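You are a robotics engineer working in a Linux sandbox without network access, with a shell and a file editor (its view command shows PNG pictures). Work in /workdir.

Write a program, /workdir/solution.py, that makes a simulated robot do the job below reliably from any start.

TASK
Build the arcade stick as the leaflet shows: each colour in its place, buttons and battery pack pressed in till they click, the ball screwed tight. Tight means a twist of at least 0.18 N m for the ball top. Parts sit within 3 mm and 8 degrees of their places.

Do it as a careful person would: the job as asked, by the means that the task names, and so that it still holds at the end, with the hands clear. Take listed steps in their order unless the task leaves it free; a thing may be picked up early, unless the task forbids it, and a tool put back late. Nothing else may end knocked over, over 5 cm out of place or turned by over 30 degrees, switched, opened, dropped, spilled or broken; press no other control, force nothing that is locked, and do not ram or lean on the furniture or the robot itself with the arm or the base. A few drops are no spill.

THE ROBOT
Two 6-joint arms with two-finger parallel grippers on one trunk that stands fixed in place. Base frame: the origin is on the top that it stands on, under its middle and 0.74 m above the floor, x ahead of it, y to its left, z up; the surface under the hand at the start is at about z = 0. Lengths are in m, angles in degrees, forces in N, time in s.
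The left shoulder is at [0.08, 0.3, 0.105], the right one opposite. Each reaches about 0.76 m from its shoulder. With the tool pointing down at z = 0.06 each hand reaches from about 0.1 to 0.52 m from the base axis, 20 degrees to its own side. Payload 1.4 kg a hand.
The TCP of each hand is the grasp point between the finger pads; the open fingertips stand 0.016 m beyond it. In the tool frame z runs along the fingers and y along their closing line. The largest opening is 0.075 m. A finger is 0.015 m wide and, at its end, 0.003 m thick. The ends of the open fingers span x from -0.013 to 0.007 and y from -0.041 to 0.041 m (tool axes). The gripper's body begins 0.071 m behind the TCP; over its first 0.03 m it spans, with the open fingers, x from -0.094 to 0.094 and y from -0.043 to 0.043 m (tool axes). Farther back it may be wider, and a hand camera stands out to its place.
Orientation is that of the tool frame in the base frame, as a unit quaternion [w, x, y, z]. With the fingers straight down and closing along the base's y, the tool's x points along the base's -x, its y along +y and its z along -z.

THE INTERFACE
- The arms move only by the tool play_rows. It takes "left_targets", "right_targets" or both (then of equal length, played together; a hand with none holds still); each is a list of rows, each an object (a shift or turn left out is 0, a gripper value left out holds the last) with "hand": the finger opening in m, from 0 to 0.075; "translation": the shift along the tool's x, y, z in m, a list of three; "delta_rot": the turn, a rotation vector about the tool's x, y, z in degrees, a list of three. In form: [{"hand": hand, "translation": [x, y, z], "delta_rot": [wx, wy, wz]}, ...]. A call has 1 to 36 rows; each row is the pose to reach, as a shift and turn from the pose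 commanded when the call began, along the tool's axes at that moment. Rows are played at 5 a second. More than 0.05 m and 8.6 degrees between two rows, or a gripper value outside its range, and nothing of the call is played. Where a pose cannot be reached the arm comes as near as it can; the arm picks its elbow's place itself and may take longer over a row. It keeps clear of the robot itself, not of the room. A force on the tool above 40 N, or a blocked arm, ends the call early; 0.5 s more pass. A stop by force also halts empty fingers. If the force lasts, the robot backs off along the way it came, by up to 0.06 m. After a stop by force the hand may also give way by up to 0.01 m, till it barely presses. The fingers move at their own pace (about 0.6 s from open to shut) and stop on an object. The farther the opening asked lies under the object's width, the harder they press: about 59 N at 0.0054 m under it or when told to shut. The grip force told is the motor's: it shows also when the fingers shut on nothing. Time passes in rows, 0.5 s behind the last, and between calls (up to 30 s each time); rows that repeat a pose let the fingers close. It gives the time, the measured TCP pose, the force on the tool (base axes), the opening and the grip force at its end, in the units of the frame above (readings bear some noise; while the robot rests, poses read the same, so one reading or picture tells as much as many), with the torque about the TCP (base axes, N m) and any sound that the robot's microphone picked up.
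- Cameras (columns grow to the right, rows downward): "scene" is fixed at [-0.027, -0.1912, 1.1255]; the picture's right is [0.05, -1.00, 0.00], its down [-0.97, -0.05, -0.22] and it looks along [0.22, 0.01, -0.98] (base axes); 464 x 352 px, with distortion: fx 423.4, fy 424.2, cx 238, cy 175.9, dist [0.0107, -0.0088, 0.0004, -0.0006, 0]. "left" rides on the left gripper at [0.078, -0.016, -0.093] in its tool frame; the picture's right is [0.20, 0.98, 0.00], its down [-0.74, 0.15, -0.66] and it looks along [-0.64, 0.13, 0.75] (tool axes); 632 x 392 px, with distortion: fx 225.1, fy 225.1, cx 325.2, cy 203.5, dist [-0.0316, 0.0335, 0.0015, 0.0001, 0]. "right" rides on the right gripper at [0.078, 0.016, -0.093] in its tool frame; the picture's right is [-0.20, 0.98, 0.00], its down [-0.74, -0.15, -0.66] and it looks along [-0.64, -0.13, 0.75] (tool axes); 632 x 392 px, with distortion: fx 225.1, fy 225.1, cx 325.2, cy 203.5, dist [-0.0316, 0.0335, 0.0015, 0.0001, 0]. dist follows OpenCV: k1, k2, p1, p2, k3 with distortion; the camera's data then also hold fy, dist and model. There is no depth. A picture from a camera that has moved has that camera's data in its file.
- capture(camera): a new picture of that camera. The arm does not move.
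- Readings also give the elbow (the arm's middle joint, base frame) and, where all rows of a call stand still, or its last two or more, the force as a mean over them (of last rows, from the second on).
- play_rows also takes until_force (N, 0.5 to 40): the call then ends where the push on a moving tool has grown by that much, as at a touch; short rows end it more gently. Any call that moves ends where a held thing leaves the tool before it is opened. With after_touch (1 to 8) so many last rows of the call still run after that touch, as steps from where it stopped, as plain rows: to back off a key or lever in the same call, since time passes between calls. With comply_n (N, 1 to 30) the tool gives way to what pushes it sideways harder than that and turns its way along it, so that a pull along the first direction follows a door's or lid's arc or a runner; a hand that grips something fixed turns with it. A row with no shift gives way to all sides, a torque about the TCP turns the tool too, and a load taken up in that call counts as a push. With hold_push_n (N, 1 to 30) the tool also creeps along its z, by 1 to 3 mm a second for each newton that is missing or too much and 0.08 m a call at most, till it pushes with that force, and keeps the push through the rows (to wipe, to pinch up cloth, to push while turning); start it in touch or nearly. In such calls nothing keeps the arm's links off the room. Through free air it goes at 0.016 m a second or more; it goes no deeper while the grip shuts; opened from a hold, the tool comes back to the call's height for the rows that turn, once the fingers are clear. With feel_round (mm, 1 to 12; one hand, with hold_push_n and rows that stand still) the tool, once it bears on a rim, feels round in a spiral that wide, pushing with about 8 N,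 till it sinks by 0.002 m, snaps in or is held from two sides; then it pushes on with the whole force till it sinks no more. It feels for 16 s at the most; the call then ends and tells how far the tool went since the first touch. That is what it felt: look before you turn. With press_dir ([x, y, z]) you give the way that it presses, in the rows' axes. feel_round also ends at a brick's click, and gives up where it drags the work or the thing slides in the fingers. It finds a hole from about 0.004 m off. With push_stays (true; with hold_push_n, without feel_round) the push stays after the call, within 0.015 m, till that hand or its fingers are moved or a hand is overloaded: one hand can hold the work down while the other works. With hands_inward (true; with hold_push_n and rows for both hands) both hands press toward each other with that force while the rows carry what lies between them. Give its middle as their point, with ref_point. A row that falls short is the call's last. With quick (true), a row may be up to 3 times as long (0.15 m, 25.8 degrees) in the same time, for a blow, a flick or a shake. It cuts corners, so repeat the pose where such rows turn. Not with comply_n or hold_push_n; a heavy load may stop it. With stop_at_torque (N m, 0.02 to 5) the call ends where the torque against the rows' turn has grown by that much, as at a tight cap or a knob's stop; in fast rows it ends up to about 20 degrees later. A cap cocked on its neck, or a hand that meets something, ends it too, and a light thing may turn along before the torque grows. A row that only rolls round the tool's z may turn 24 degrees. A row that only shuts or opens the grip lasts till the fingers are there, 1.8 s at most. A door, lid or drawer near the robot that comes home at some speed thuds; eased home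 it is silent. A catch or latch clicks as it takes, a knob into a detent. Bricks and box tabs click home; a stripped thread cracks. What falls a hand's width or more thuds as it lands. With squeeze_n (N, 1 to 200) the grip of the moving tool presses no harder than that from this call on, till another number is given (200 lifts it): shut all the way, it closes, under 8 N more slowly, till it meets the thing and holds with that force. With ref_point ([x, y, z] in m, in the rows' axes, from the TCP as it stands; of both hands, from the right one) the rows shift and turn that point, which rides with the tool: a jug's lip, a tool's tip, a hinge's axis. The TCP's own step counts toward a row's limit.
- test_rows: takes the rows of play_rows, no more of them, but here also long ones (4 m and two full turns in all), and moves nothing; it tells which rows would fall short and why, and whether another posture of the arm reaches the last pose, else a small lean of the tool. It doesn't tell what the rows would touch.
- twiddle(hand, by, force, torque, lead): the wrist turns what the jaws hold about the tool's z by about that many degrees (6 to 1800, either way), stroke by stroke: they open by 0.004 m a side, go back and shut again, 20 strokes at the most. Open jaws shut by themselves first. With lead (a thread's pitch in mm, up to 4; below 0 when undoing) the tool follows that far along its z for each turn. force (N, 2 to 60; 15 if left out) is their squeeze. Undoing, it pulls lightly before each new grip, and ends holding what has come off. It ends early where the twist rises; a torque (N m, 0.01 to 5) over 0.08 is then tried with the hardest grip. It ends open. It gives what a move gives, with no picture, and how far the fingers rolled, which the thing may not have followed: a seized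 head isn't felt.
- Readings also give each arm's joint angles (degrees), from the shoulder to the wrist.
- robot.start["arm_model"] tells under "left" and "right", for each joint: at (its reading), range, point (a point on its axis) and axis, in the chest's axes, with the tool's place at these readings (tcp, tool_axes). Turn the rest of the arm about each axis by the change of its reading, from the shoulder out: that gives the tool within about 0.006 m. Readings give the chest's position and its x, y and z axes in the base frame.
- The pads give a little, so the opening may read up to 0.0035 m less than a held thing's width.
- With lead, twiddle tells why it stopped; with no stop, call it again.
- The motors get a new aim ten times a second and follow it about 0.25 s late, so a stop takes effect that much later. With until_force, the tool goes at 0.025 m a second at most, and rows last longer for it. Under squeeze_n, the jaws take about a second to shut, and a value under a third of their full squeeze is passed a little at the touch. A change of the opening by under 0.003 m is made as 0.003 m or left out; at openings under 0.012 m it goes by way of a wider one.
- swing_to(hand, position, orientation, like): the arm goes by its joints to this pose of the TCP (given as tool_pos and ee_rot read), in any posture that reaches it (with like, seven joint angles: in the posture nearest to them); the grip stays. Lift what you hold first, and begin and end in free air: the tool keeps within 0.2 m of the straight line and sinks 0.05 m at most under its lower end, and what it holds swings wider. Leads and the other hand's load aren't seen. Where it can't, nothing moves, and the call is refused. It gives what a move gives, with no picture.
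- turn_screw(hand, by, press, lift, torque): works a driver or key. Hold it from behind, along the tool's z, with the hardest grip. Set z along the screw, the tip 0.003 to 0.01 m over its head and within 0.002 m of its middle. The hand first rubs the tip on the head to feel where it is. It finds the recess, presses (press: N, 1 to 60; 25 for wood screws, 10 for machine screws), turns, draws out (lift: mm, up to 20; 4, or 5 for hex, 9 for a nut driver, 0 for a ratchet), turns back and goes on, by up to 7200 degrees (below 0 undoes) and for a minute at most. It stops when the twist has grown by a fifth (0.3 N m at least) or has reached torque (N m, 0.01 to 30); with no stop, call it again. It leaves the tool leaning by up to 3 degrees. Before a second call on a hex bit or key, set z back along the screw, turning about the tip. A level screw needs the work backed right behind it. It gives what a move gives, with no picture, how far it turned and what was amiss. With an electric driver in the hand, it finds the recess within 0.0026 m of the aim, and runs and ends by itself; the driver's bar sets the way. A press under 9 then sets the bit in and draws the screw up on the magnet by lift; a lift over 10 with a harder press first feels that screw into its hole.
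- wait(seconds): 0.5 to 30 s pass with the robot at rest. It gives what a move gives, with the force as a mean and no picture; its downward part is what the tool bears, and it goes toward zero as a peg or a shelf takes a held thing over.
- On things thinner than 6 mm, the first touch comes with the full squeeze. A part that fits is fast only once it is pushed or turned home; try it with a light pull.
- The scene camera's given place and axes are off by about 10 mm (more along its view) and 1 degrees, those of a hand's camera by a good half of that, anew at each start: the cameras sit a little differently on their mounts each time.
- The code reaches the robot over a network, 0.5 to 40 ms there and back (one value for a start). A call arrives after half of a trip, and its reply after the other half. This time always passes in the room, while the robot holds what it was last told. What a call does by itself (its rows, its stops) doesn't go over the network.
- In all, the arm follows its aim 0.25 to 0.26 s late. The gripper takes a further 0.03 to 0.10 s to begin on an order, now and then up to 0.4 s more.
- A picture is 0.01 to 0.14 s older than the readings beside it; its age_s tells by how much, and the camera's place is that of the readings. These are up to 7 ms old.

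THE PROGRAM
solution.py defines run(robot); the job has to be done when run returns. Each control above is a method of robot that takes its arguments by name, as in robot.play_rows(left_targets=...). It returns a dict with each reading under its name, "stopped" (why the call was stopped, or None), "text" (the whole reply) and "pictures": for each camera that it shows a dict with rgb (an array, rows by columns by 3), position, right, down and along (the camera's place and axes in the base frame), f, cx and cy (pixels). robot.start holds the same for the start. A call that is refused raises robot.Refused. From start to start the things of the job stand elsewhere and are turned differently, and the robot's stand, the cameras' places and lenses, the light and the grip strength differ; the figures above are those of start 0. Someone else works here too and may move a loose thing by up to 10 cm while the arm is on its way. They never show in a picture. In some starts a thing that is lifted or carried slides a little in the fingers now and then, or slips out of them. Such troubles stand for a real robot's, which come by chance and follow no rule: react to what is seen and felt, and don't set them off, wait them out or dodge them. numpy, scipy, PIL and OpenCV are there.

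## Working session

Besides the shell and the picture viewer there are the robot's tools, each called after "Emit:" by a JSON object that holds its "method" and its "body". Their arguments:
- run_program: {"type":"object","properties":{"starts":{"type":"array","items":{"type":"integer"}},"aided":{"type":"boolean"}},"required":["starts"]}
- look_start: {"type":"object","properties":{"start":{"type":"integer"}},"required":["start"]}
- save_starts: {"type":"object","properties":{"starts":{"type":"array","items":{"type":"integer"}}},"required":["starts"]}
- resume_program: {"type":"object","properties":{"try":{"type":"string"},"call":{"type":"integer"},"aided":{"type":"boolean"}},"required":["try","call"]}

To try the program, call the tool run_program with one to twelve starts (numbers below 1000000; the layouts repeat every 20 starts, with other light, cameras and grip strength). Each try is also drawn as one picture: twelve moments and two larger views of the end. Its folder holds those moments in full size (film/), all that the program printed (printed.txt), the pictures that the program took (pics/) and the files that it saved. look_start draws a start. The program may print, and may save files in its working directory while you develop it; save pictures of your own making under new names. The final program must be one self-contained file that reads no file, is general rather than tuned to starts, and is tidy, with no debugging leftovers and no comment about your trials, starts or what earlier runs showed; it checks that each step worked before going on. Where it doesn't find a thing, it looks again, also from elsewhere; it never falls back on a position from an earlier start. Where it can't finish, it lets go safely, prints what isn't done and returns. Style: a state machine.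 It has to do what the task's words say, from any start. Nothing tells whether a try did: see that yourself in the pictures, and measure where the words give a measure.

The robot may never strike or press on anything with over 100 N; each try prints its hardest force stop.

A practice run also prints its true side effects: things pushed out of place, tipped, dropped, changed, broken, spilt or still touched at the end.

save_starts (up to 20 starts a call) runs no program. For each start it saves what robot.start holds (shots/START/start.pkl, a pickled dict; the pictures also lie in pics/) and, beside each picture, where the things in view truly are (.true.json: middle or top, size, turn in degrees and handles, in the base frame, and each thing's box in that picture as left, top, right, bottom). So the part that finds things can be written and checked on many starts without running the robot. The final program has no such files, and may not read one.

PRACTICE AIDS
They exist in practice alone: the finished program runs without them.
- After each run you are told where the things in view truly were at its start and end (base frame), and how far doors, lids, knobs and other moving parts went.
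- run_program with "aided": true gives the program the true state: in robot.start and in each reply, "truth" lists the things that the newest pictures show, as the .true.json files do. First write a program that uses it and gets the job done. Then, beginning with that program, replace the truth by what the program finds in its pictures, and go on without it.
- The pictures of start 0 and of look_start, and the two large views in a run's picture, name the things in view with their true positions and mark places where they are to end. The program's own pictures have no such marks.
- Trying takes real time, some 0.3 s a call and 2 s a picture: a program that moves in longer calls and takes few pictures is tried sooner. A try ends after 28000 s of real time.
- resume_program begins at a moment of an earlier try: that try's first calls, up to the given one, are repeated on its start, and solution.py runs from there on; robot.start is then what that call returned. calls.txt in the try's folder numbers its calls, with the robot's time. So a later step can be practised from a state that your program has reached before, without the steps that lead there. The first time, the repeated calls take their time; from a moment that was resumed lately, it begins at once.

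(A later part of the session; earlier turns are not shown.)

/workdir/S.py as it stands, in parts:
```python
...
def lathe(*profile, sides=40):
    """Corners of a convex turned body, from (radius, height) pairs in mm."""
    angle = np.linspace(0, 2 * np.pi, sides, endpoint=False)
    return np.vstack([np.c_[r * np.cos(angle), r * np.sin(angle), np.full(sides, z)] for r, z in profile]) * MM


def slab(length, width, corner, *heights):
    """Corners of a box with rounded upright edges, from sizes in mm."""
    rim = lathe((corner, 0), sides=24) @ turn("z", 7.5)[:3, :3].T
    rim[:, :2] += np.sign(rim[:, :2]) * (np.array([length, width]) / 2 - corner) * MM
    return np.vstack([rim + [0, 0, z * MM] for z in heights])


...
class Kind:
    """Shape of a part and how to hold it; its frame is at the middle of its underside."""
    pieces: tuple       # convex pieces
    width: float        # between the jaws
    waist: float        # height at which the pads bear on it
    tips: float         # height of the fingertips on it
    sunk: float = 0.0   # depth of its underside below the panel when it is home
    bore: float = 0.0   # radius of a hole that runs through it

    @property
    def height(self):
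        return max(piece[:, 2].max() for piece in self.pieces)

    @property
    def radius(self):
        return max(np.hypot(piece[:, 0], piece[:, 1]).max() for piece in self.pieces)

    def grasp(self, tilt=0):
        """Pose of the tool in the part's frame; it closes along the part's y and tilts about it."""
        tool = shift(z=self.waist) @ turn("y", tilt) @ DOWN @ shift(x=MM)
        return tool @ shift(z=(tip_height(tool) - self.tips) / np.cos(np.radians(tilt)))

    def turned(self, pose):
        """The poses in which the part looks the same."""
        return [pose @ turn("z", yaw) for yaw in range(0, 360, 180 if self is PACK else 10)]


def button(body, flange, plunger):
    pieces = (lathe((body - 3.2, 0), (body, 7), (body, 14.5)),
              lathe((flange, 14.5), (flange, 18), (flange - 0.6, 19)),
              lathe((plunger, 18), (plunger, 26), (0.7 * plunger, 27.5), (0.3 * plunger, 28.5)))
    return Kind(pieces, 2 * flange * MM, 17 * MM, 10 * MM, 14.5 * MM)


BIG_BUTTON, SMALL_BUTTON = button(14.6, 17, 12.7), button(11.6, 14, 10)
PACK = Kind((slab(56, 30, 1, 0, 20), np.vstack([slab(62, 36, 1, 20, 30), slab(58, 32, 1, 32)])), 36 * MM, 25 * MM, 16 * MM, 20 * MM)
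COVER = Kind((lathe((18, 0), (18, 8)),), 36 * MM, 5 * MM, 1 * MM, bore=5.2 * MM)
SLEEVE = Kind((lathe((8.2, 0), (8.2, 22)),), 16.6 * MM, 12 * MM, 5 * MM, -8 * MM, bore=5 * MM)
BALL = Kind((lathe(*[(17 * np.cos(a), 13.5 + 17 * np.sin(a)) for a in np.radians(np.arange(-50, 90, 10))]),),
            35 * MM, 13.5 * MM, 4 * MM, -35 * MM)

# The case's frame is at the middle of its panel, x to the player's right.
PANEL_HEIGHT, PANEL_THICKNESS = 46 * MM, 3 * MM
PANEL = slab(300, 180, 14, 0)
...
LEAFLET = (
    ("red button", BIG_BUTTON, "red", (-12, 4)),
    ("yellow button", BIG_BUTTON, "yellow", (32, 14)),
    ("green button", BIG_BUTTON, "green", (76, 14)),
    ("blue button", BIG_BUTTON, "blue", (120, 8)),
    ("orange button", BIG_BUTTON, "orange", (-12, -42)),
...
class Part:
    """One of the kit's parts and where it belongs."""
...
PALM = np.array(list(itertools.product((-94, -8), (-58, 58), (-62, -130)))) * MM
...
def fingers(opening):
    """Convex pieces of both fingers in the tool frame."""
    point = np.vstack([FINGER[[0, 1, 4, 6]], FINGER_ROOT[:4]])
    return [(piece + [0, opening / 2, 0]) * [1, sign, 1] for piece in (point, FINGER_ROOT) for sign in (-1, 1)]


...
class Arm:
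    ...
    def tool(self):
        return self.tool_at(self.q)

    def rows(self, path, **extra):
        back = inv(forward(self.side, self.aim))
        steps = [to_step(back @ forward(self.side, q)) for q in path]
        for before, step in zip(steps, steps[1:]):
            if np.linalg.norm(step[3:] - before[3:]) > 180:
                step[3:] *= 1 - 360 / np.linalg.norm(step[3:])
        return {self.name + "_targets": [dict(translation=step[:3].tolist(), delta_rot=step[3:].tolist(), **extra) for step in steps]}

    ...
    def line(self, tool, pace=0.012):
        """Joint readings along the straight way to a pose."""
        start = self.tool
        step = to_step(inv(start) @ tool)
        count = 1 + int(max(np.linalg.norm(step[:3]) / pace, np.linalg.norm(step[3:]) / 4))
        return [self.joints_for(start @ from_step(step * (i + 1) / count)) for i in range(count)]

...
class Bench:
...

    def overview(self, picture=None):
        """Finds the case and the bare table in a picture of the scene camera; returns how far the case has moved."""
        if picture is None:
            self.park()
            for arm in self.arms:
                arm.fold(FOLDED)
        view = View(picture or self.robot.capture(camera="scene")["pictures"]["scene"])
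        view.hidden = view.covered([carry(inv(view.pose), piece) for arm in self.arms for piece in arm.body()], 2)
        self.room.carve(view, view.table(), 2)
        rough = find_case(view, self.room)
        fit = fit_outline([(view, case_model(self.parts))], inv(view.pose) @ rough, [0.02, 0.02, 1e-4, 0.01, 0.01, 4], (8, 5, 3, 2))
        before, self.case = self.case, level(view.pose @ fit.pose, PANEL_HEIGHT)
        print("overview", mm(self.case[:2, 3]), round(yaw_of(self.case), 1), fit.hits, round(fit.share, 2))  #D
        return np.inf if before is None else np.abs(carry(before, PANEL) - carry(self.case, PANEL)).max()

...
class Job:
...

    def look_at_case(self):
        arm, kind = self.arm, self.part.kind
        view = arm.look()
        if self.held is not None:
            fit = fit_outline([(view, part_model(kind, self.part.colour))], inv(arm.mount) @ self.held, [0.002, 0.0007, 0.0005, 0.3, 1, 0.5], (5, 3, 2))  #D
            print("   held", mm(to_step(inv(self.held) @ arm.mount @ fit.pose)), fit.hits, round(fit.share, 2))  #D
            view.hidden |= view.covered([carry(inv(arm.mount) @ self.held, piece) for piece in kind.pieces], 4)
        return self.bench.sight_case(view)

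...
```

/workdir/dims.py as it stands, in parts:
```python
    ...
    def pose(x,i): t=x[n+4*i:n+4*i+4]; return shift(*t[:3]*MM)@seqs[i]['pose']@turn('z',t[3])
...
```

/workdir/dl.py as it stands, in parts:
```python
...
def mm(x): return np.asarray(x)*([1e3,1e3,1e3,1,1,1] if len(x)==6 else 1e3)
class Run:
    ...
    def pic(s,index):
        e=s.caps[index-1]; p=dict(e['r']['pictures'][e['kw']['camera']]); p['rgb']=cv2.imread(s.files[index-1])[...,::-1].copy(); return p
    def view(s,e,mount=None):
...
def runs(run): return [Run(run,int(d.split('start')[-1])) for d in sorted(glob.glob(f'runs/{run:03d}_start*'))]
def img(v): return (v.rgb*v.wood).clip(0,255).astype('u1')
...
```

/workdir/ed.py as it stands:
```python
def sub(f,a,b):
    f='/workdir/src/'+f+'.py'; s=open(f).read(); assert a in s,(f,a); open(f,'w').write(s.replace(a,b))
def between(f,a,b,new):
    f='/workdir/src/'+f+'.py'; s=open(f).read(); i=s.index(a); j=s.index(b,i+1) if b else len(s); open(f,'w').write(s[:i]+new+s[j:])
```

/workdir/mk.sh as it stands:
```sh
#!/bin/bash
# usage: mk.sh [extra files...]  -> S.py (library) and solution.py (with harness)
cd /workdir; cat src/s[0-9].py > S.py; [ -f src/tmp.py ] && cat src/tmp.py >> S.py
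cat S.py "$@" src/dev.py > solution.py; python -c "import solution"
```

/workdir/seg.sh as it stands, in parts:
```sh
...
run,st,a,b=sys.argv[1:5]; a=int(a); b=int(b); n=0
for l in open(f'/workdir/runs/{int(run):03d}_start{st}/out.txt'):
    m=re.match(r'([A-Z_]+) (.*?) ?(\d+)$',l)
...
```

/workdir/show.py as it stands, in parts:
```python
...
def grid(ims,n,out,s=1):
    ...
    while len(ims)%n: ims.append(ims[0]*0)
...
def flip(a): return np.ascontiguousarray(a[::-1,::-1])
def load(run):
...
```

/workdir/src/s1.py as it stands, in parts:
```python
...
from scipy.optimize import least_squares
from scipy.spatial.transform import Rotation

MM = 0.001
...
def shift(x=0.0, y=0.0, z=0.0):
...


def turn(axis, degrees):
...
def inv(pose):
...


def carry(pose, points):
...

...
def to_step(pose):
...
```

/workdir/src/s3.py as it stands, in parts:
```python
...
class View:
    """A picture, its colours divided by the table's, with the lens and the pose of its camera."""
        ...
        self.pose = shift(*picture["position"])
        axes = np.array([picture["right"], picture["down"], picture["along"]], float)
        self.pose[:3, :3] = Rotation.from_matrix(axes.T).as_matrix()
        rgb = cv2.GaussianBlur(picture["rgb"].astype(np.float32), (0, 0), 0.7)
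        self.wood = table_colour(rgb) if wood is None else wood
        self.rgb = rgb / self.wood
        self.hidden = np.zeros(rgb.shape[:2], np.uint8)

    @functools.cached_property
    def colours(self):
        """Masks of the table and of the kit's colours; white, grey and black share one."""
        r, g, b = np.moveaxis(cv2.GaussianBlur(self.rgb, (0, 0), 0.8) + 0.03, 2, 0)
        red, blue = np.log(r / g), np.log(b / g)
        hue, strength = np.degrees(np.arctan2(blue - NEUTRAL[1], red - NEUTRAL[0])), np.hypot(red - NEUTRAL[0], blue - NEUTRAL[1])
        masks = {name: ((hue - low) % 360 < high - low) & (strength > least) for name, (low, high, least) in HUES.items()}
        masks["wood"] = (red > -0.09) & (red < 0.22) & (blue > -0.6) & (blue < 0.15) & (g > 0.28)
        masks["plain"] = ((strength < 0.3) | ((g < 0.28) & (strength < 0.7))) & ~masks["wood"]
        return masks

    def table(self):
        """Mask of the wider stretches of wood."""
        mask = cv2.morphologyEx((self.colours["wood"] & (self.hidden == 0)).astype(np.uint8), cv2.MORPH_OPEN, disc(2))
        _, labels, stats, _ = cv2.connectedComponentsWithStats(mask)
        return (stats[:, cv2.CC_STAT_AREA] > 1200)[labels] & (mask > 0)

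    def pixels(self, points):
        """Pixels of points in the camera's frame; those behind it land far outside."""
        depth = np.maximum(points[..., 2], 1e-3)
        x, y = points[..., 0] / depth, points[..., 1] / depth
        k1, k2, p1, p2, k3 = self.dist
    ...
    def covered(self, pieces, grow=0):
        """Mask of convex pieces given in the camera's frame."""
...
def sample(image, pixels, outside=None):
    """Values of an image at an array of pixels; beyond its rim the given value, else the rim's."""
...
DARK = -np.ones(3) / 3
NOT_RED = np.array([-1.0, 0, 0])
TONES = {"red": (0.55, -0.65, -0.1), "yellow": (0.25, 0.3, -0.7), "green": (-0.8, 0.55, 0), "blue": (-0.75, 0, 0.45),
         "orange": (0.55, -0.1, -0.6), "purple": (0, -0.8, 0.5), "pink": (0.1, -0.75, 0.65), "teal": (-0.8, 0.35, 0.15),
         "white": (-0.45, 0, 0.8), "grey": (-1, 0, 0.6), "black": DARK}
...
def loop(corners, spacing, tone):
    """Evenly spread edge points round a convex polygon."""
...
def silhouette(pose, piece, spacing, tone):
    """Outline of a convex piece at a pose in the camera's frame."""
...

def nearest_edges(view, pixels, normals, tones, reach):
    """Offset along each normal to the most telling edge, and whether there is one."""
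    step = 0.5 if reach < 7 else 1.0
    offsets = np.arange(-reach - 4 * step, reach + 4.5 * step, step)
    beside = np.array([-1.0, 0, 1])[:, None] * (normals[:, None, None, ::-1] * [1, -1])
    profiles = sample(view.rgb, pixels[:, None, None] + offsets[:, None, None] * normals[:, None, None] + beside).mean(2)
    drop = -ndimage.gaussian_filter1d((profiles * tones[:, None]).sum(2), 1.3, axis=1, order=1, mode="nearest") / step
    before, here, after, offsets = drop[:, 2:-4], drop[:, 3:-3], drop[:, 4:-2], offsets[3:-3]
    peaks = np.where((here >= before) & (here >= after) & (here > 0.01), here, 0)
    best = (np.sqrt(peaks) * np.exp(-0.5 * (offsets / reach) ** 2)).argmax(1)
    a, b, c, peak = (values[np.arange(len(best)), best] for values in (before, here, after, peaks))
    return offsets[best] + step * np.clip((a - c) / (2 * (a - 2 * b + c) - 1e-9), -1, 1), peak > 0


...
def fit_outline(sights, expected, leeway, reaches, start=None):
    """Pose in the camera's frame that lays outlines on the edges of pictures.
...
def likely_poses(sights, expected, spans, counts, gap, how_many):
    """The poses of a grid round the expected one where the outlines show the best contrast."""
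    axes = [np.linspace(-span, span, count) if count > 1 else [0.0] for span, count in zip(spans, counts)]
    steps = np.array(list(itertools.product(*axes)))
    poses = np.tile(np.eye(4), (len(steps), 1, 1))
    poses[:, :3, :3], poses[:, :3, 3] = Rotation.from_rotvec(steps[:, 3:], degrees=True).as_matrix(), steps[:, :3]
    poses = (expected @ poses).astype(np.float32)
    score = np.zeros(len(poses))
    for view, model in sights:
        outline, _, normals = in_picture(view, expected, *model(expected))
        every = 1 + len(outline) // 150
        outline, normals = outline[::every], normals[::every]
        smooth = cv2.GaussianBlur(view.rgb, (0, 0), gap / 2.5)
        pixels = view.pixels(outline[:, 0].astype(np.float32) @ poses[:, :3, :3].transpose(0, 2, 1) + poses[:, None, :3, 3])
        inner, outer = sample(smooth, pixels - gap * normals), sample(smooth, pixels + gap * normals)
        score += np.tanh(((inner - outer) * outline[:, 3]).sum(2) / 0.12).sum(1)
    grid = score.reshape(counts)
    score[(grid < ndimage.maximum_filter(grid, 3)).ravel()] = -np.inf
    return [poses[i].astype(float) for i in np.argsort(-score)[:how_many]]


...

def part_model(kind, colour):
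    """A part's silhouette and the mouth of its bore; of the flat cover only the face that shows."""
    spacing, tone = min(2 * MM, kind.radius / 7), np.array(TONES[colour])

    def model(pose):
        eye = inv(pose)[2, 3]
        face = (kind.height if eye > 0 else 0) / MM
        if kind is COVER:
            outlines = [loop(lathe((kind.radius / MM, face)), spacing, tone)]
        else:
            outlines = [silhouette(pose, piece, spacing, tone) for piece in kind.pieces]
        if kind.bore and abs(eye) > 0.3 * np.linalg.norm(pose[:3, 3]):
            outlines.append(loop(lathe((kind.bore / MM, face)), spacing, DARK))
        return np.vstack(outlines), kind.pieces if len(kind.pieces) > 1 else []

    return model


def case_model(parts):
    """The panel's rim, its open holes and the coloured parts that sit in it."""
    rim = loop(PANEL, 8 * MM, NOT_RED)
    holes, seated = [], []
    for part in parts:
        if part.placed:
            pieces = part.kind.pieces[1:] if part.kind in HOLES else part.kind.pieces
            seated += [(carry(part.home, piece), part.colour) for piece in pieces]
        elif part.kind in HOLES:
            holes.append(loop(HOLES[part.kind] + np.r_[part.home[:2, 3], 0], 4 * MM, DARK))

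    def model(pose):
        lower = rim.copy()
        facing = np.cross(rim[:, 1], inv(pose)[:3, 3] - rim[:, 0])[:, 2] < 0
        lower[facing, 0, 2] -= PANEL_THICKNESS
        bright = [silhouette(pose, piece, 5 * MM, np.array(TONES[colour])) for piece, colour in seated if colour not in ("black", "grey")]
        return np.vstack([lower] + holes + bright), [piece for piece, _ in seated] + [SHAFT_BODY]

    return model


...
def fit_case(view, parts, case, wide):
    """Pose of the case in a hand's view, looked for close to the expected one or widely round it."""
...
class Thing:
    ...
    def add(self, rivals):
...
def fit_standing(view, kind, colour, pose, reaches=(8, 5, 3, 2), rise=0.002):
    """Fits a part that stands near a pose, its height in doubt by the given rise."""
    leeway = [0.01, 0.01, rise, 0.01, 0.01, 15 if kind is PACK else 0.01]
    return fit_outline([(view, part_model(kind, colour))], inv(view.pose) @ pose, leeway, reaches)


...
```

```bash
cd /workdir; cat > t.py <<'E'
from dl import *
import re
for r in runs(13):
    part='';rows={}
    for l in open(r.dir+'/out.txt'):
        m=re.match(r'THINK (\w+)',l)
        if m: part=m[1]
        if l.startswith('   held'):
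            x=[float(a) for a in l.replace('[',' ').replace(']',' ').split()[1:]]; rows.setdefault(part,[]).append(x)
    print(r.st,' '.join('%s:%.1f/%.1f(%.1f)'%(k[:3],v[0][0],v[min(1,len(v)-1)][0],v[min(1,len(v)-1)][7]) for k,v in rows.items()))
E
python t.py
```

```text
20 red:4.2/5.3(0.9) yel:1.6/2.0(0.7) gre:-0.5/-0.3(0.6) blu:-0.7/-0.7(0.6) ora:-0.0/0.8(0.8) whi:2.6/2.6(0.4) pur:-0.1/-0.2(0.5) pin:0.2/0.2(0.6) bat:-0.6/-0.6(0.7) sel:-1.5/-0.6(0.6) sta:2.0/2.7(0.6) dus:0.2/0.2(0.8) sle:0.8/0.5(0.2)
21 red:-0.4/-0.2(0.6) yel:-1.3/-0.4(0.7) gre:-0.2/-0.3(0.8) blu:-2.9/-2.7(0.8) ora:-0.9/-0.2(0.4) whi:-0.6/-0.8(0.5) pin:-0.8/-0.9(0.5) bat:0.8/1.2(0.7) sel:2.0/2.3(0.4) sta:2.1/2.0(0.3) dus:0.0/0.1(0.5) sle:0.7/0.6(0.3) bal:-0.7/-0.7(0.9)
22 red:-1.1/-0.2(0.7) gre:-0.0/-0.1(0.5) blu:-1.2/-1.1(0.7) ora:0.0/-0.4(0.4) whi:2.1/0.6(0.2) pur:0.2/0.6(0.4) bat:-0.0/0.2(0.6) sel:0.6/0.8(0.4) sta:-1.0/-1.9(0.4) dus:-0.1/-0.1(0.9) sle:0.2/0.1(0.2) bal:-1.2/-1.1(0.9)
24 red:1.6/1.8(0.7) yel:0.4/0.8(0.7) gre:-1.2/-0.9(0.8) blu:-0.0/0.2(0.7) ora:-0.5/0.5(0.7) whi:-2.0/-1.9(0.8) pur:-2.0/-1.9(0.5) pin:-2.0/-1.9(0.6) sel:-0.3/-0.9(0.2) sta:1.3/-1.4(0.1) dus:0.0/0.0(0.7) sle:0.1/-0.0(0.7) bal:-0.4/-0.3(1.0)
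25 red:1.5/2.2(0.8) yel:1.0/1.3(0.8) gre:-2.7/-2.5(0.7) blu:-1.3/-1.2(0.7) ora:0.6/1.1(0.8) whi:0.8/-0.1(0.2) pur:-2.2/-2.2(0.8) pin:-1.1/-1.0(0.5) bat:-0.1/-0.1(0.8) sel:-0.7/0.4(0.6) sta:1.2/1.7(0.7) dus:-0.2/-0.1(0.8) sle:-0.8/-1.1(0.4) bal:-0.7/-0.8(0.7)
27 red:-2.0/-1.1(0.9) yel:-1.6/-0.9(0.7) gre:-0.4/-0.5(0.8) blu:0.2/0.0(0.6) ora:-0.3/0.6(0.6) whi:-2.5/-1.3(0.3) pur:-3.2/-1.2(0.2) pin:-3.7/-3.7(0.7) bat:1.6/1.2(0.8) sel:-2.5/-1.8(0.4) sta:2.0/2.8(0.4) dus:0.2/0.3(0.5) sle:1.1/-1.6(0.2) bal:1.0/1.2(0.5)
28 red:1.6/2.6(0.7) yel:0.9/1.4(0.7) gre:-1.9/-1.6(0.6) blu:-0.9/-0.9(0.8) ora:0.3/1.0(0.5) whi:-0.2/-0.1(0.7) pur:-0.9/-0.7(0.6) pin:-2.8/-2.4(0.6) bat:1.0/-0.2(0.3) sel:-0.8/-1.1(0.3) sta:-0.1/0.5(0.4) dus:-0.6/-0.9(0.8) sle:-2.0/-2.3(0.4) bal:1.7/1.8(0.7)
32 red:-1.6/-1.0(0.7) yel:-1.3/-0.3(0.5) gre:-3.0/-2.8(0.7) blu:-1.2/-1.1(0.7) ora:-0.7/0.4(0.6) whi:-3.9/-3.0(0.4) pur:-0.0/0.3(0.4) pin:-0.8/-0.5(0.4) bat:-1.8/-2.2(0.6) sel:-0.1/-0.1(0.4) sta:-2.5/0.3(0.3) dus:0.1/-0.1(0.7) sle:-1.2/-1.2(0.3) bal:1.6/1.7(0.9)
34 red:-0.9/-0.1(0.8) yel:-0.7/-0.0(0.5) gre:0.4/0.3(0.6) blu:-2.3/-2.2(0.7) ora:0.5/1.4(0.5) whi:-1.6/-1.6(0.6) pur:0.1/0.1(0.6) pin:0.1/-0.7(0.6) bat:-0.4/-0.7(0.9) sel:0.7/0.9(0.4) sta:-0.7/0.2(0.2) dus:0.5/0.5(0.7) sle:-0.6/-0.5(0.5) bal:-0.6/-0.6(0.9)
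35 red:-1.4/-0.7(0.7) yel:-0.2/-0.2(0.5) gre:0.9/0.9(0.6) blu:-1.1/-1.1(0.6) ora:-1.1/-2.0(0.4) whi:-0.9/-0.8(0.7) pur:-1.0/-0.7(0.3) pin:0.1/-0.3(0.6) bat:1.0/1.1(0.5) sel:-0.0/0.7(0.5) sta:-1.9/-0.7(0.3) dus:1.6/1.6(0.6) sle:-0.3/-0.4(0.2) bal:0.7/0.7(1.0)
```

```bash
cd /workdir; cat >> dl.py <<'E'
import re
def states(r):
    """call number -> (state, part)"""
    out=[];part=''
    for l in open(r.dir+'/out.txt'):
        m=re.match(r'([A-Z_]+) (.*?) ?(\d+)$',l)
        if m:
            if m[1]=='THINK': part=m[2]
            out.append((int(m[3]),m[1],part))
    return out
def tagged(r):
    S=states(r)
    for e in r.looks:
        s=[x for x in S if x[0]<e['n']][-1]; e['state'],e['part']=s[1],s[2]
    return r.looks
PART={p[0]:Part(*p) for p in LEAFLET}
def crop(v,e,w=60,h=50,s=2.5,gain=1.6):
    c=v.pixels(carry(inv(e['mount']),np.array([0,0,.002]))).round().astype(int)
    im=(img(v)[c[1]-h:c[1]+h,c[0]-w:c[0]+w]/255.)**(1/gain)*255
    return flip(cv2.resize(im.astype('u1'),None,fx=s,fy=s,interpolation=cv2.INTER_CUBIC))
E
cat > t.py <<'E'
from dl import *
ims=[]
r=Run(13,20)
for e in tagged(r):
    if e['part']=='red button' and e['state'] in('TAKE','BRING','ALIGN'): ims.append(crop(r.view(e),e))
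ims=ims[:4]
r=Run(13,27); seen=set()
for e in tagged(r):
    if e['state'] in('ALIGN',) and e['part'] not in seen and e['part'].split()[0] not in('green','orange'): seen.add(e['part']); ims.append(crop(r.view(e),e))
grid(ims,4,'v/a.png')
E
python t.py
```

```text
Traceback (most recent call last):
  File "/workdir/t.py", line 10, in <module>
    grid(ims,4,'v/a.png')
    ~~~~^^^^^^^^^^^^^^^^^
  File "/workdir/show.py", line 4, in grid
    H=max(i.shape[0] for i in ims);W=max(i.shape[1] for i in ims)
ValueError: max() iterable argument is empty
```

View /workdir/v/a.png

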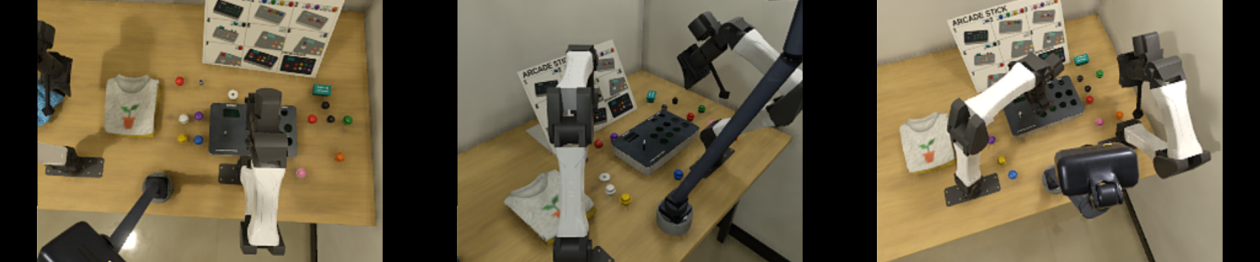

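```bash
cd /workdir; python - <<'E'
from dl import *
r=Run(13,20); print(len(r.looks),states(r)[:8]); print([(e['n'],e['state'],e['part']) for e in tagged(r)][20:26])
E
cat src/x4.py | head -3; grep -n "^def crop\|^def tagged" *.py
```

```text
119 [(0, 'PREPARE', ''), (21, 'CALIBRATE', ''), (55, 'SURVEY', ''), (70, 'CHOOSE', ''), (70, 'THINK', 'red button'), (72, 'APPROACH', 'red button'), (75, 'STRADDLE', 'red button'), (80, 'TAKE', 'red button')]
[(89, 'END', 'sleeve'), (91, 'END', 'sleeve'), (99, 'END', 'sleeve'), (101, 'END', 'sleeve'), (107, 'END', 'sleeve'), (124, 'END', 'sleeve')]
def tr(robot,*names): return [(t['name'][:5],t['centre'],t['yaw'],t['tilt']) for t in robot.last.get('truth') or [] if t['name'] in names]
def screw(self):
    self.arm.grip(0,squeeze_n=200); a=self.arm; R=self.robot; axis=self.bench.case@self.part.home; a.look()
dl.py:54:def tagged(r):
dl.py:60:def crop(v,e,w=60,h=50,s=2.5,gain=1.6):
```

```bash
cd /workdir; sed -i 's/^        if m:$/        if m and m[1]!="END":/' dl.py; python t.py
```

```text
(no output)
```

View /workdir/v/a.png

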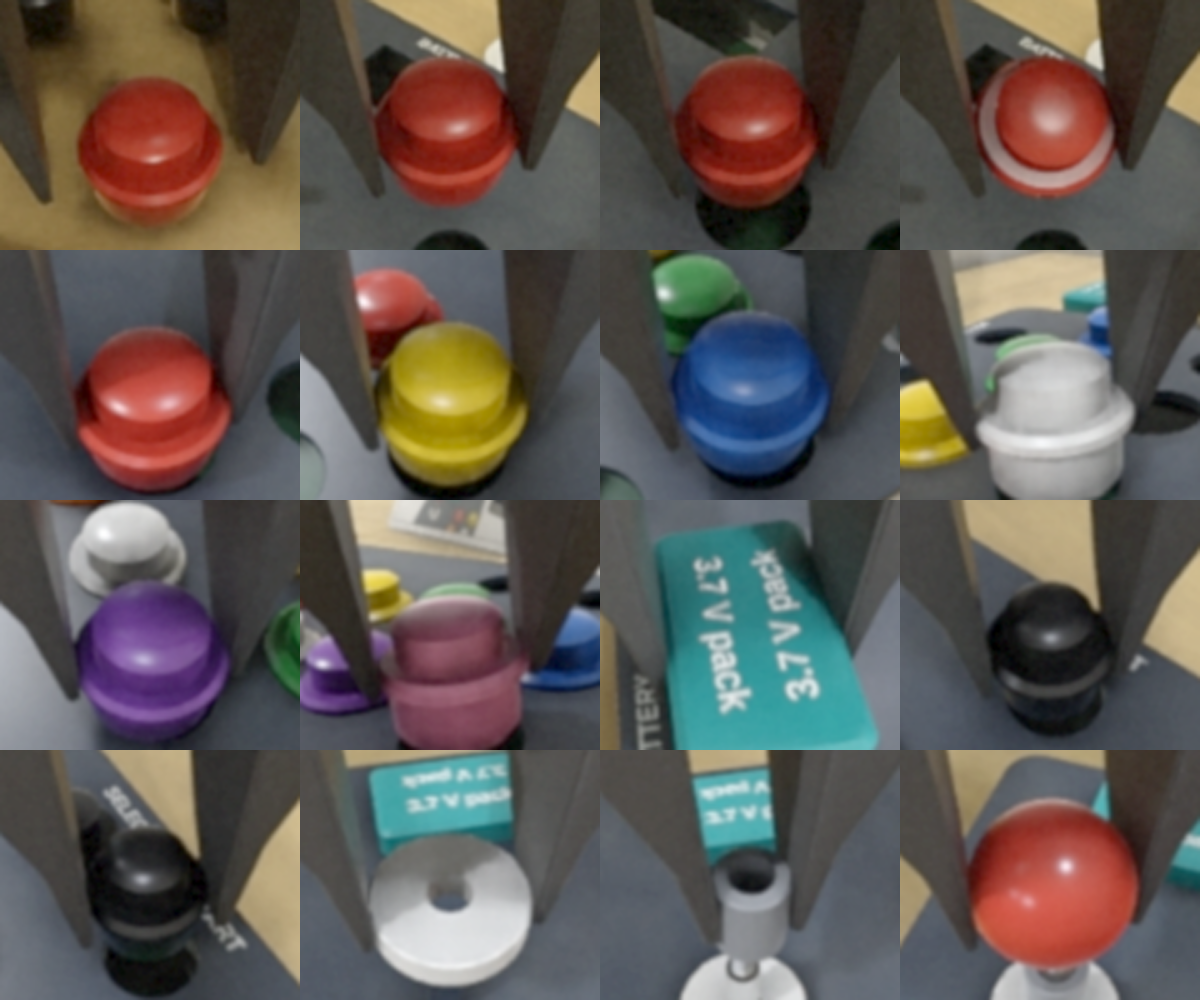

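```bash
cd /workdir; cat >> dl.py <<'E'

TN={'battery pack':'battery pack','dust cover':'dust cover','sleeve':'lever sleeve','ball top':'ball top','select button':'small black button','start button':'small black button'}
def reply(r,n): return [e for e in r.L if e.get('n')==n and 'r' in e][0]['r']
def tcase(T):
    c=[t for t in T if t['name']=='arcade stick case'][0]; return shift(*c['centre'][:2],.046)@turn('z',c['yaw'])
def tpart(T,name):
    c=[t for t in T if t['name']==TN.get(name,name.replace(' button',' arcade button'))]
    return max(c,key=lambda t:t['centre'][2]) if c else None
E
cat > t.py <<'E'
from dl import *
for r in runs(13):
    out=[];seen=set(); tagged(r)
    for n,s,p in states(r):
        if s!='INSERT' or p in seen: continue
        seen.add(p); x=reply(r,n); t=tpart(x['truth'],p)
        if not t: continue
        e=[e for e in r.looks if e['n']<=n][-1]; tool=e['pose']@inv(e['mount'])
        d=np.array(t['centre'])-(tcase(x['truth'])@PART[p].home)[:3,3]; y=tool[:3,1]; xx=np.cross(y,[0,0,-1])
        out.append('%s:%.0f,%.0f%s'%(p[:3],1e3*d@xx,1e3*d@y,'t%d'%t['tilt'] if t['tilt']>3 else ''))
    print(r.st,' '.join(out))
E
python t.py
```

```text
20 red:-5,0 yel:-2,1 gre:-1,-0 blu:-1,-0 ora:-2,-1 whi:-3,-0 pur:-1,-1 pin:-2,-0 bat:1,-1 sel:2,0 dus:-1,-1
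21 red:-4,-0 yel:0,-0 gre:-1,0 blu:-0,-0 ora:-1,-1 whi:-1,0 pin:-2,1 sel:-3,-0 sta:-3,0 dus:-2,-1 sle:-2,-1 bal:-0,-1
22 red:-1,1 gre:-3,-1 blu:-2,-2 ora:-1,-1 whi:1,-1 pur:-3,-1 sel:-3,-1 sta:0,1 dus:-2,-0 sle:1,0 bal:0,-2
24 red:-2,1 yel:-2,0 gre:-1,0 blu:-4,1 ora:-2,-1 whi:-0,1 pur:-0,0 pin:0,-0 sta:-34,-139 dus:-2,-1 sle:-0,-0 bal:0,-0
25 red:-2,-0 yel:-1,1 gre:1,-0 blu:-1,1 ora:0,-1 whi:-1,-1 pur:1,-0 pin:0,2 bat:1,-0 sel:-1,-0 sta:1,0 dus:0,0 sle:1,-1 bal:1,-1
27 red:1,-1 yel:1,0 gre:-3,0 blu:-0,0 ora:-1,-1 whi:8,-1 pur:2,0 pin:-0,-0 bat:-1,-1 sel:2,-0 sta:-4,0 dus:-2,-0 sle:1,1 bal:1,-1
28 red:-1,-1 yel:-2,-2 gre:-0,1 blu:-3,-0 ora:-1,-1 whi:-2,-0 pur:-2,0 pin:1,1 bat:6,-2 sta:0,-1 dus:1,-1 sle:2,-2 bal:-0,-1
32 red:0,-1 yel:-2,-1 gre:1,-1 blu:-1,-2 ora:-1,-0 whi:3,-1 pur:-3,-1 pin:-3,-2 bat:2,-1 sel:-0,0 sta:1,0 dus:-2,-1 sle:1,-1 bal:-2,-1
34 red:-1,1 yel:-1,-0 gre:-2,-1 blu:1,-0 ora:-1,0 whi:-0,0 pur:-1,0 pin:-1,-1 sel:-4,0 sta:-1,-0 dus:-1,1 sle:1,1 bal:2,-1
35 red:0,0 yel:-1,0 gre:-4,-0 blu:-0,-0 ora:-0,1 whi:-1,-1 pur:-1,0 pin:-1,-1 sel:-2,0 sta:-0,0 dus:-3,-0 sle:-1,0 bal:-1,-0
```

```bash
cd /workdir; cat > t.py <<'E'
from dl import *
ims=[]
for r in runs(13):
    seen=set()
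    for e in tagged(r):
        if e['state']=='BRING' and 'button' in e['part'] and e['part'] not in seen:
            seen.add(e['part']); tool=e['pose']@inv(e['mount']); tilt=np.degrees(np.arcsin(tool[2,0]))
            if abs(tilt)>15: ims.append((tilt,r.st,e['part'],crop(r.view(e),e,45,45,4.4,1.3)))
ims.sort(key=lambda a:a[0]); print([(round(a[0]),a[1],a[2][:3]) for a in ims])
grid([a[3] for a in ims[:5]+ims[-1:]],3,'v/a.png')
r=Run(13,25); print({t['name']:t['size'] for t in r.truth.values()})
E
python t.py
```

```text
[(-30, 27, 'whi'), (-30, 27, 'pin'), (-30, 20, 'gre'), (-30, 22, 'pur'), (-21, 34, 'pin'), (-20, 21, 'whi'), (-20, 24, 'sta'), (-20, 32, 'whi'), (-19, 24, 'sel')]
{'arcade stick case': [0.3, 0.18, 0.088], 'dust cover': [0.036, 0.036, 0.008], 'lever sleeve': [0.017, 0.017, 0.022], 'red arcade button': [0.034, 0.034, 0.029], 'yellow arcade button': [0.034, 0.034, 0.029], 'green arcade button': [0.034, 0.034, 0.029], 'blue arcade button': [0.034, 0.034, 0.029], 'orange arcade button': [0.034, 0.034, 0.029], 'white arcade button': [0.034, 0.034, 0.029], 'purple arcade button': [0.034, 0.034, 0.029], 'pink arcade button': [0.034, 0.034, 0.029], 'small black button': [0.028, 0.028, 0.029], 'battery pack': [0.062, 0.036, 0.032], 'ball top': [0.035, 0.035, 0.031], 'leaflet': [0.42, 0.193, 0.265], 'folded white t-shirt': [0.189, 0.229, 0.021], 'folded yellow t-shirt': [0.189, 0.229, 0.021]}
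```

View /workdir/v/a.png

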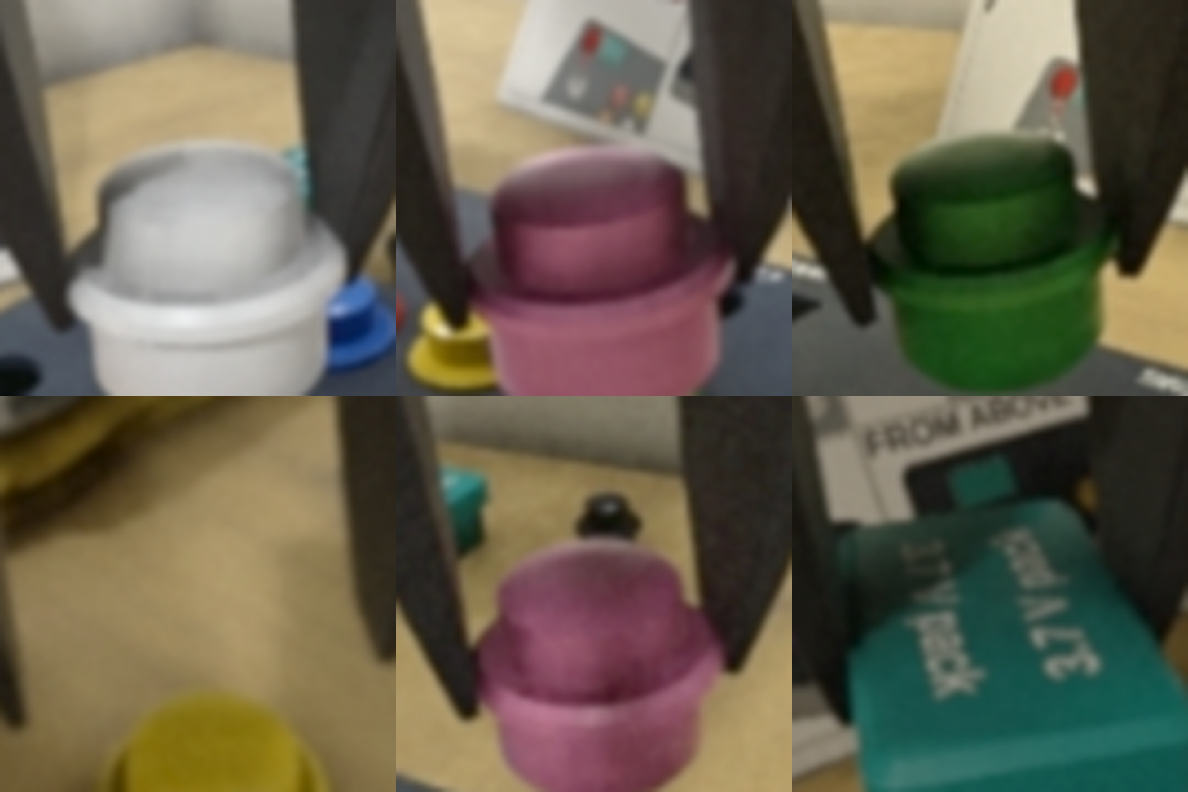

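```bash
cd /workdir; cat > heldset.py <<'E'
from dl import *
def heldset(run):
    out=[]
    for r in runs(run):
        placed=set(); S=states(r)
        for e in tagged(r):
            if e['who']!='look_at_case' or e['state'] not in('BRING','ALIGN'): continue
            T=e['truth']; t=tpart(T,e['part'])
            if t is None or t['centre'][2]<.05 or not any(x['name']=='arcade stick case' for x in T): continue
            if e['part'] in('select button','start button') and e['opening']>.03: continue
            if sum(o['st']==r.st and o['part']==e['part'] for o in out)>=2: continue
            case=tcase(T); parts=[Part(*p) for p in LEAFLET]
            for p in parts:
                p.placed=any(np.linalg.norm(np.array(x['centre'])-(case@p.home@shift(z=p.kind.height/2))[:3,3])<.004 for x in T)
            v=r.view(e); kind=PART[e['part']].kind; h0=v.hidden.copy()
            tool=e['pose']@inv(e['mount'])
            v.hidden|=v.covered([carry(inv(e['pose'])@shift(*tool[:3,3]-[0,0,kind.waist+.004]),q*[1.25,1.25,1.2]) for q in kind.pieces],4) if kind is not PACK else 0
            L=[l for l in open(r.dir+'/out.txt') if l.startswith('overview')][0]; x=[float(a) for a in L.replace('[',' ').replace(']',' ').split()[1:4]]
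            guess=shift(x[0]*MM,x[1]*MM,.046)@turn('z',x[2])
            f=fit_case(v,parts,guess,False)
            if f.share<.7: f=fit_case(v,parts,guess,True)
            v.hidden=h0
            if f.share<.7 or f.hits<90: continue
            P=f.pose@inv(case)@shift(*t['centre'])@shift(z=-kind.height/2)
            # part frame with y along the closing line
            y=inv(e['mount'])[:3,1]; z=P[:3,2]; xx=np.cross(y,z); xx/=np.linalg.norm(xx); P[:3,0]=xx; P[:3,1]=np.cross(z,xx)
            out.append(dict(st=r.st,part=e['part'],e={k:w for k,w in e.items() if k!='truth'},P=P,tilt=t['tilt'],pic=r.pic(e['index']),case=f.pose,state=e['state']))
    return out
def hview(o):
    e=o['e']; v=View(o['pic']); v.pose=e['pose']; v.hidden=v.covered([carry(inv(e['mount']),p) for p in fingers(e['opening'])+[PALM]],2); return v
if __name__=='__main__':
    H=heldset(13); pickle.dump(H,open('held.pkl','wb')); print(len(H))
E
time python heldset.py; cat > t.py <<'E'
from heldset import *
H=pickle.load(open('held.pkl','rb'))
import collections
D=collections.defaultdict(list)
for o in H:
    k=PART[o['part']].kind; held=o['e']['mount']@o['P']; tilt=np.degrees(np.arcsin((o['e']['pose']@inv(o['e']['mount']))[2,0]))
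    if abs(tilt)<5 and o['tilt']<4: D[o['part'] if 'button' not in o['part'] else 'small' if k is SMALL_BUTTON else 'big'].append(mm(to_step(k.grasp(0)@held)))
for k,a in D.items(): print(k,len(a),np.median(a,0),np.std(a,0))
E
python t.py
```

```text
239
big 121 [ 0.65 -0.24 -0.43 -0.03 -0.23 -0.  ] [1.7  0.62 1.61 0.35 0.44 0.  ]
battery pack 7 [-2.53 -0.71 -1.07  0.04 -0.17 -0.  ] [1.52 0.48 1.17 0.35 0.85 0.  ]
small 32 [ 0.52 -0.3  -0.2  -0.34 -0.12 -0.  ] [1.96 0.53 1.85 0.37 0.46 0.  ]
dust cover 16 [ 0.38 -0.19 -1.34  0.22  0.14 -0.  ] [0.89 0.34 0.55 0.29 0.43 0.  ]
sleeve 16 [-0.52 -0.44 -1.68  0.25 -0.01  0.  ] [1.16 0.46 2.25 0.22 0.33 0.  ]
ball top 16 [-1.1  -0.49  1.62  0.02 -0.11  0.  ] [1.19 0.49 1.26 0.15 0.3  0.  ]
real	0m52.604s
user	0m50.620s
sys	0m2.726s
```

```bash
cd /workdir; cat > heat.py <<'E'
from heldset import *
def heat(items,rs,zs,arc):
    A=np.zeros((len(zs),len(rs))); N=A+1e-9
    for v,P in items:
        g=cv2.GaussianBlur(np.sqrt(np.maximum(v.rgb,0)),(0,0),.3); gx,gy=(cv2.Sobel(g,-1,*d)/8 for d in((1,0),(0,1)))
        eye=inv(P)[:3,3]; a=np.arctan2(eye[1],eye[0])+np.radians(arc)
        R,Z,T=np.meshgrid(rs,zs,a); pts=np.stack([R*np.cos(T),R*np.sin(T),Z],-1)*MM; tang=np.stack([-np.sin(T),np.cos(T),0*Z],-1)*1e-4
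        px=v.pixels(carry(P,pts)); t=v.pixels(carry(P,pts+tang))-px; n=t[...,::-1]*[1,-1]/np.linalg.norm(t,axis=-1)[...,None]
        d=np.linalg.norm(sample(gx,px)*n[...,:1]+sample(gy,px)*n[...,1:],axis=-1); ok=sample(v.hidden,px,1)==0
        A+=(np.tanh(d/.04)*ok).sum(2); N+=ok.sum(2)
    return A/N
def draw(A,rs,zs,s=5):
    im=cv2.applyColorMap((255*np.clip((A-A.min())/(A.max()-A.min()),0,1)).astype('u1'),cv2.COLORMAP_JET)[::-1,:,::-1]; im=cv2.resize(np.ascontiguousarray(im),None,fx=s,fy=s,interpolation=cv2.INTER_CUBIC)
    for z in range(0,35,5): y=int((zs[-1]-z)/(zs[1]-zs[0])*s+s/2); cv2.line(im,(0,y),(999,y),(0,0,0)); cv2.putText(im,str(z),(2,y),0,.4,(255,255,255))
    for r in range(0,25,5): x=int((r-rs[0])/(rs[1]-rs[0])*s+s/2); cv2.line(im,(x,0),(x,999),(0,0,0)); cv2.putText(im,str(r),(x,12),0,.4,(255,255,255))
    return im
if __name__=='__main__':
    H=pickle.load(open('held.pkl','rb')); I=[(hview(o),o['P']) for o in H if PART[o['part']].kind is BIG_BUTTON and o['tilt']<3]
    rs=np.arange(6,20,.25); zs=np.arange(-3,32,.25)
    grid([draw(heat(I,rs,zs,arc),rs,zs) for arc in(np.linspace(-85,85,35),np.r_[np.linspace(-110,-70,9),np.linspace(70,110,9)],np.linspace(95,265,35))],3,'v/a.png')
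E
time python heat.py
```

```text
real	0m44.153s
user	0m43.461s
sys	0m1.969s
```

View /workdir/v/a.png

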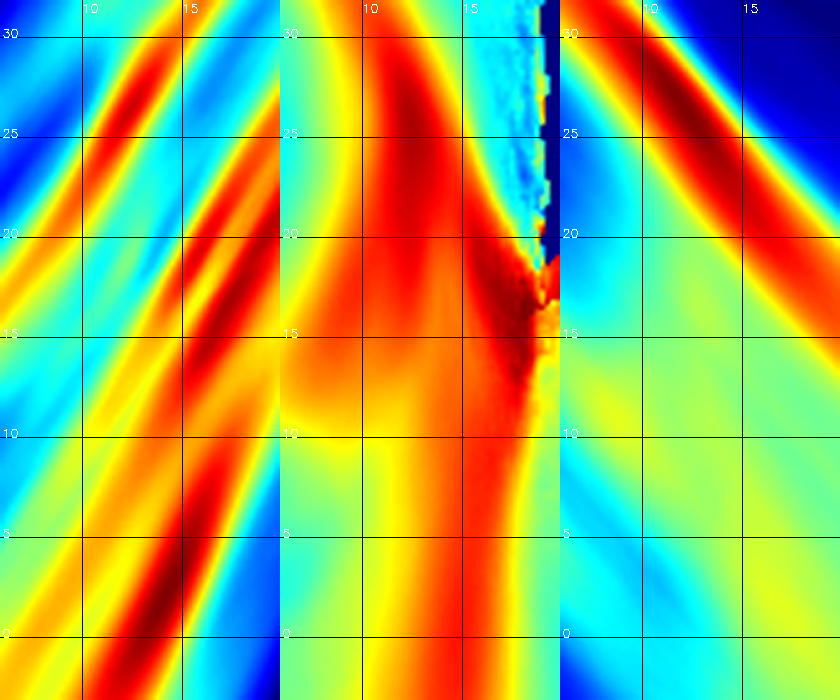

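```bash
cd /workdir; cat > e.py <<'E'
from ed import *
sub('s1','from scipy.spatial.transform','from scipy.spatial import ConvexHull\nfrom scipy.spatial.transform')
sub('s2','''    bore: float = 0.0   # radius of a hole that runs through it
''','''    creases: tuple = ()   # rings along which its surface bends or ends
''')
sub('s2','''    def grasp(self, tilt=0):''','''    @functools.cached_property
    def faces(self):
        return [np.unique(ConvexHull(piece).equations.round(6), axis=0) for piece in self.pieces]

    def hides(self, points, eye):
        """Which points on its surface the part hides from an eye."""
        hidden = np.zeros(len(points), bool)
        for faces in self.faces:
            slopes = (eye - points) @ faces[:, :3].T + 1e-12
            crossings = -(points @ faces[:, :3].T + faces[:, 3] + 0.25 * MM) / slopes
            hidden |= np.where(slopes < 0, crossings, 0).max(1) < np.where(slopes > 0, crossings, np.inf).min(1)
        return hidden

    def grasp(self, tilt=0):''')
between('s2','def button(','# The case','''def button(body, flange, plunger):
    pieces = (lathe((body - 1.4, 0), (body, 2), (body, 15)),
              lathe((flange - 0.7, 14.5), (flange, 16), (flange - 0.1, 17.5), (flange - 0.9, 19)),
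              lathe((plunger, 18.5), (plunger, 26), (0.7 * plunger, 27.6), (0.3 * plunger, 28.5)))
    creases = lathe((plunger, 26)), lathe((flange - 0.9, 19)), lathe((body - 1.4, 0))
    return Kind(pieces, 2 * flange * MM, 17 * MM, 10 * MM, 14.5 * MM, creases)


BIG_BUTTON, SMALL_BUTTON = button(14.5, 17, 12.3), button(11.5, 14, 9.8)
PACK = Kind((slab(56, 30, 1, 0, 20), np.vstack([slab(62, 36, 1, 20, 30), slab(58, 32, 1, 32)])), 36 * MM, 25 * MM, 16 * MM, 20 * MM)
COVER = Kind((lathe((18, 0), (18, 8)),), 36 * MM, 5 * MM, 1 * MM, 0.0, tuple(lathe((r, z)) for r in (5.2, 18) for z in (0, 8)))
SLEEVE = Kind((lathe((8.2, 0), (8.2, 22)),), 16.6 * MM, 12 * MM, 5 * MM, -8 * MM, tuple(lathe((r, z)) for r in (5, 8.2) for z in (0, 22)))
BALL = Kind((lathe(*[(17 * np.cos(a), 13.5 + 17 * np.sin(a)) for a in np.radians(np.arange(-50, 90, 10))]),),
            35 * MM, 13.5 * MM, 4 * MM, -35 * MM)

''')
between('s3','def part_model','def case_model','''def part_model(kind, tone=ANY):
    """A part's silhouette and the edges within it."""
    spacing = min(2 * MM, kind.radius / 7)
    creases = [loop(ring, spacing, ANY) for ring in kind.creases]

    def model(pose):
        outline = np.vstack([silhouette(pose, piece, spacing, ANY) for piece in kind.pieces] + creases)
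        eye = inv(pose)[:3, 3]
        outline = outline[~kind.hides(outline[:, 0], eye)]
        across = np.cross(outline[:, 1], eye - outline[:, 0])
        across *= (1.2 * MM * np.sign((across * outline[:, 2]).sum(1)) / np.linalg.norm(across, axis=1))[:, None]
        beyond = outline[:, 0] + across + 0.5 * (outline[:, 0] - eye)
        outline[~kind.hides(beyond, eye), 3] = tone
        return outline, []

    return model


''')
sub('s3','NOT_RED =','ANY = np.zeros(3)      # an edge between any two colours\nNOT_RED =')
sub('s3','''    drop = -ndimage.gaussian_filter1d((profiles * tones[:, None]).sum(2), 1.3, axis=1, order=1, mode="nearest") / step
''','''    drop = contrast(-ndimage.gaussian_filter1d(profiles, 1.3, axis=1, order=1, mode="nearest") / step, tones[:, None])
''')
sub('s3','def nearest_edges','''def contrast(differences, tones):
    return np.where(tones.any(-1), (differences * tones).sum(-1), 0.6 * np.linalg.norm(differences, axis=-1))


def nearest_edges''')
sub('s3','np.tanh(((inner - outer) * outline[:, 3]).sum(2) / 0.12)','np.tanh(contrast(inner - outer, outline[:, 3]) / 0.12)')
sub('s3','part_model(kind, colour))]','part_model(kind, TONES[colour]))]')
sub('s8','part_model(kind, self.part.colour)','part_model(kind)')
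E
python e.py; ./mk.sh; cat > t.py <<'E'
from heldset import *
import collections,time
H=pickle.load(open('held.pkl','rb'))
D=collections.defaultdict(list); t0=time.time()
for o in H:
    if o['tilt']>3: continue
    p=PART[o['part']]; k=p.kind; v=hview(o); P=o['P']; m=part_model(k)
    tilt=np.degrees(np.arcsin((o['e']['pose']@inv(o['e']['mount']))[2,0]))
    exp=inv(o['e']['mount'])@inv(k.grasp(-round(tilt,-1)*-1))
    S=likely_poses([(v,m)],P,[.008,0,0,0,0,0],[17,1,1,1,1,1],1.5,2)
    F=[fit_outline([(v,m)],P,[.004,.001,1e-4,.01,.01,.01],(3,2,2),s) for s in S]; f=max(F,key=lambda f:f.hits)
    d=mm(to_step(inv(P)@f.pose)); key=p.colour if k is BIG_BUTTON else o['part'] if k is not SMALL_BUTTON else 'small'
    D[key].append(np.r_[d[:2],f.share,min(x.share for x in F)])
print(time.time()-t0)
for k,a in D.items(): a=np.array(a); print(k,len(a),'med',np.median(a,0),'sd',np.std(a,0),'max',abs(a[:,0]).max().round(1))
E
python t.py
```

```text
10.734736442565918
red 18 med [0.68 0.04 0.85 0.35] sd [0.51 0.43 0.06 0.09] max 1.5
yellow 18 med [ 0.27 -0.08  0.88  0.38] sd [0.58 0.39 0.05 0.08] max 1.1
green 18 med [0.27 0.02 0.86 0.39] sd [0.41 0.57 0.08 0.11] max 1.1
blue 18 med [ 0.29 -0.41  0.94  0.37] sd [0.48 0.83 0.04 0.14] max 1.4
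orange 17 med [0.57 0.36 0.86 0.41] sd [0.52 0.27 0.05 0.08] max 1.7
white 18 med [ 0.51 -0.13  0.81  0.4 ] sd [0.73 0.48 0.13 0.12] max 2.6
purple 16 med [ 0.66 -0.52  0.9   0.36] sd [0.62 0.53 0.06 0.1 ] max 1.4
pink 18 med [ 0.62 -0.25  0.89  0.4 ] sd [0.61 0.61 0.09 0.08] max 1.4
battery pack 13 med [1.11 0.21 0.63 0.48] sd [0.94 0.48 0.06 0.1 ] max 3.9
small 32 med [ 0.81 -0.41  0.59  0.35] sd [0.79 0.48 0.09 0.08] max 2.5
dust cover 18 med [0.6  0.   0.85 0.48] sd [0.53 0.43 0.05 0.2 ] max 1.3
sleeve 18 med [0.44 0.01 0.7  0.47] sd [0.64 0.41 0.09 0.16] max 1.3
ball top 16 med [0.5  0.24 0.76 0.4 ] sd [1.31 0.6  0.13 0.09] max 4.2
```

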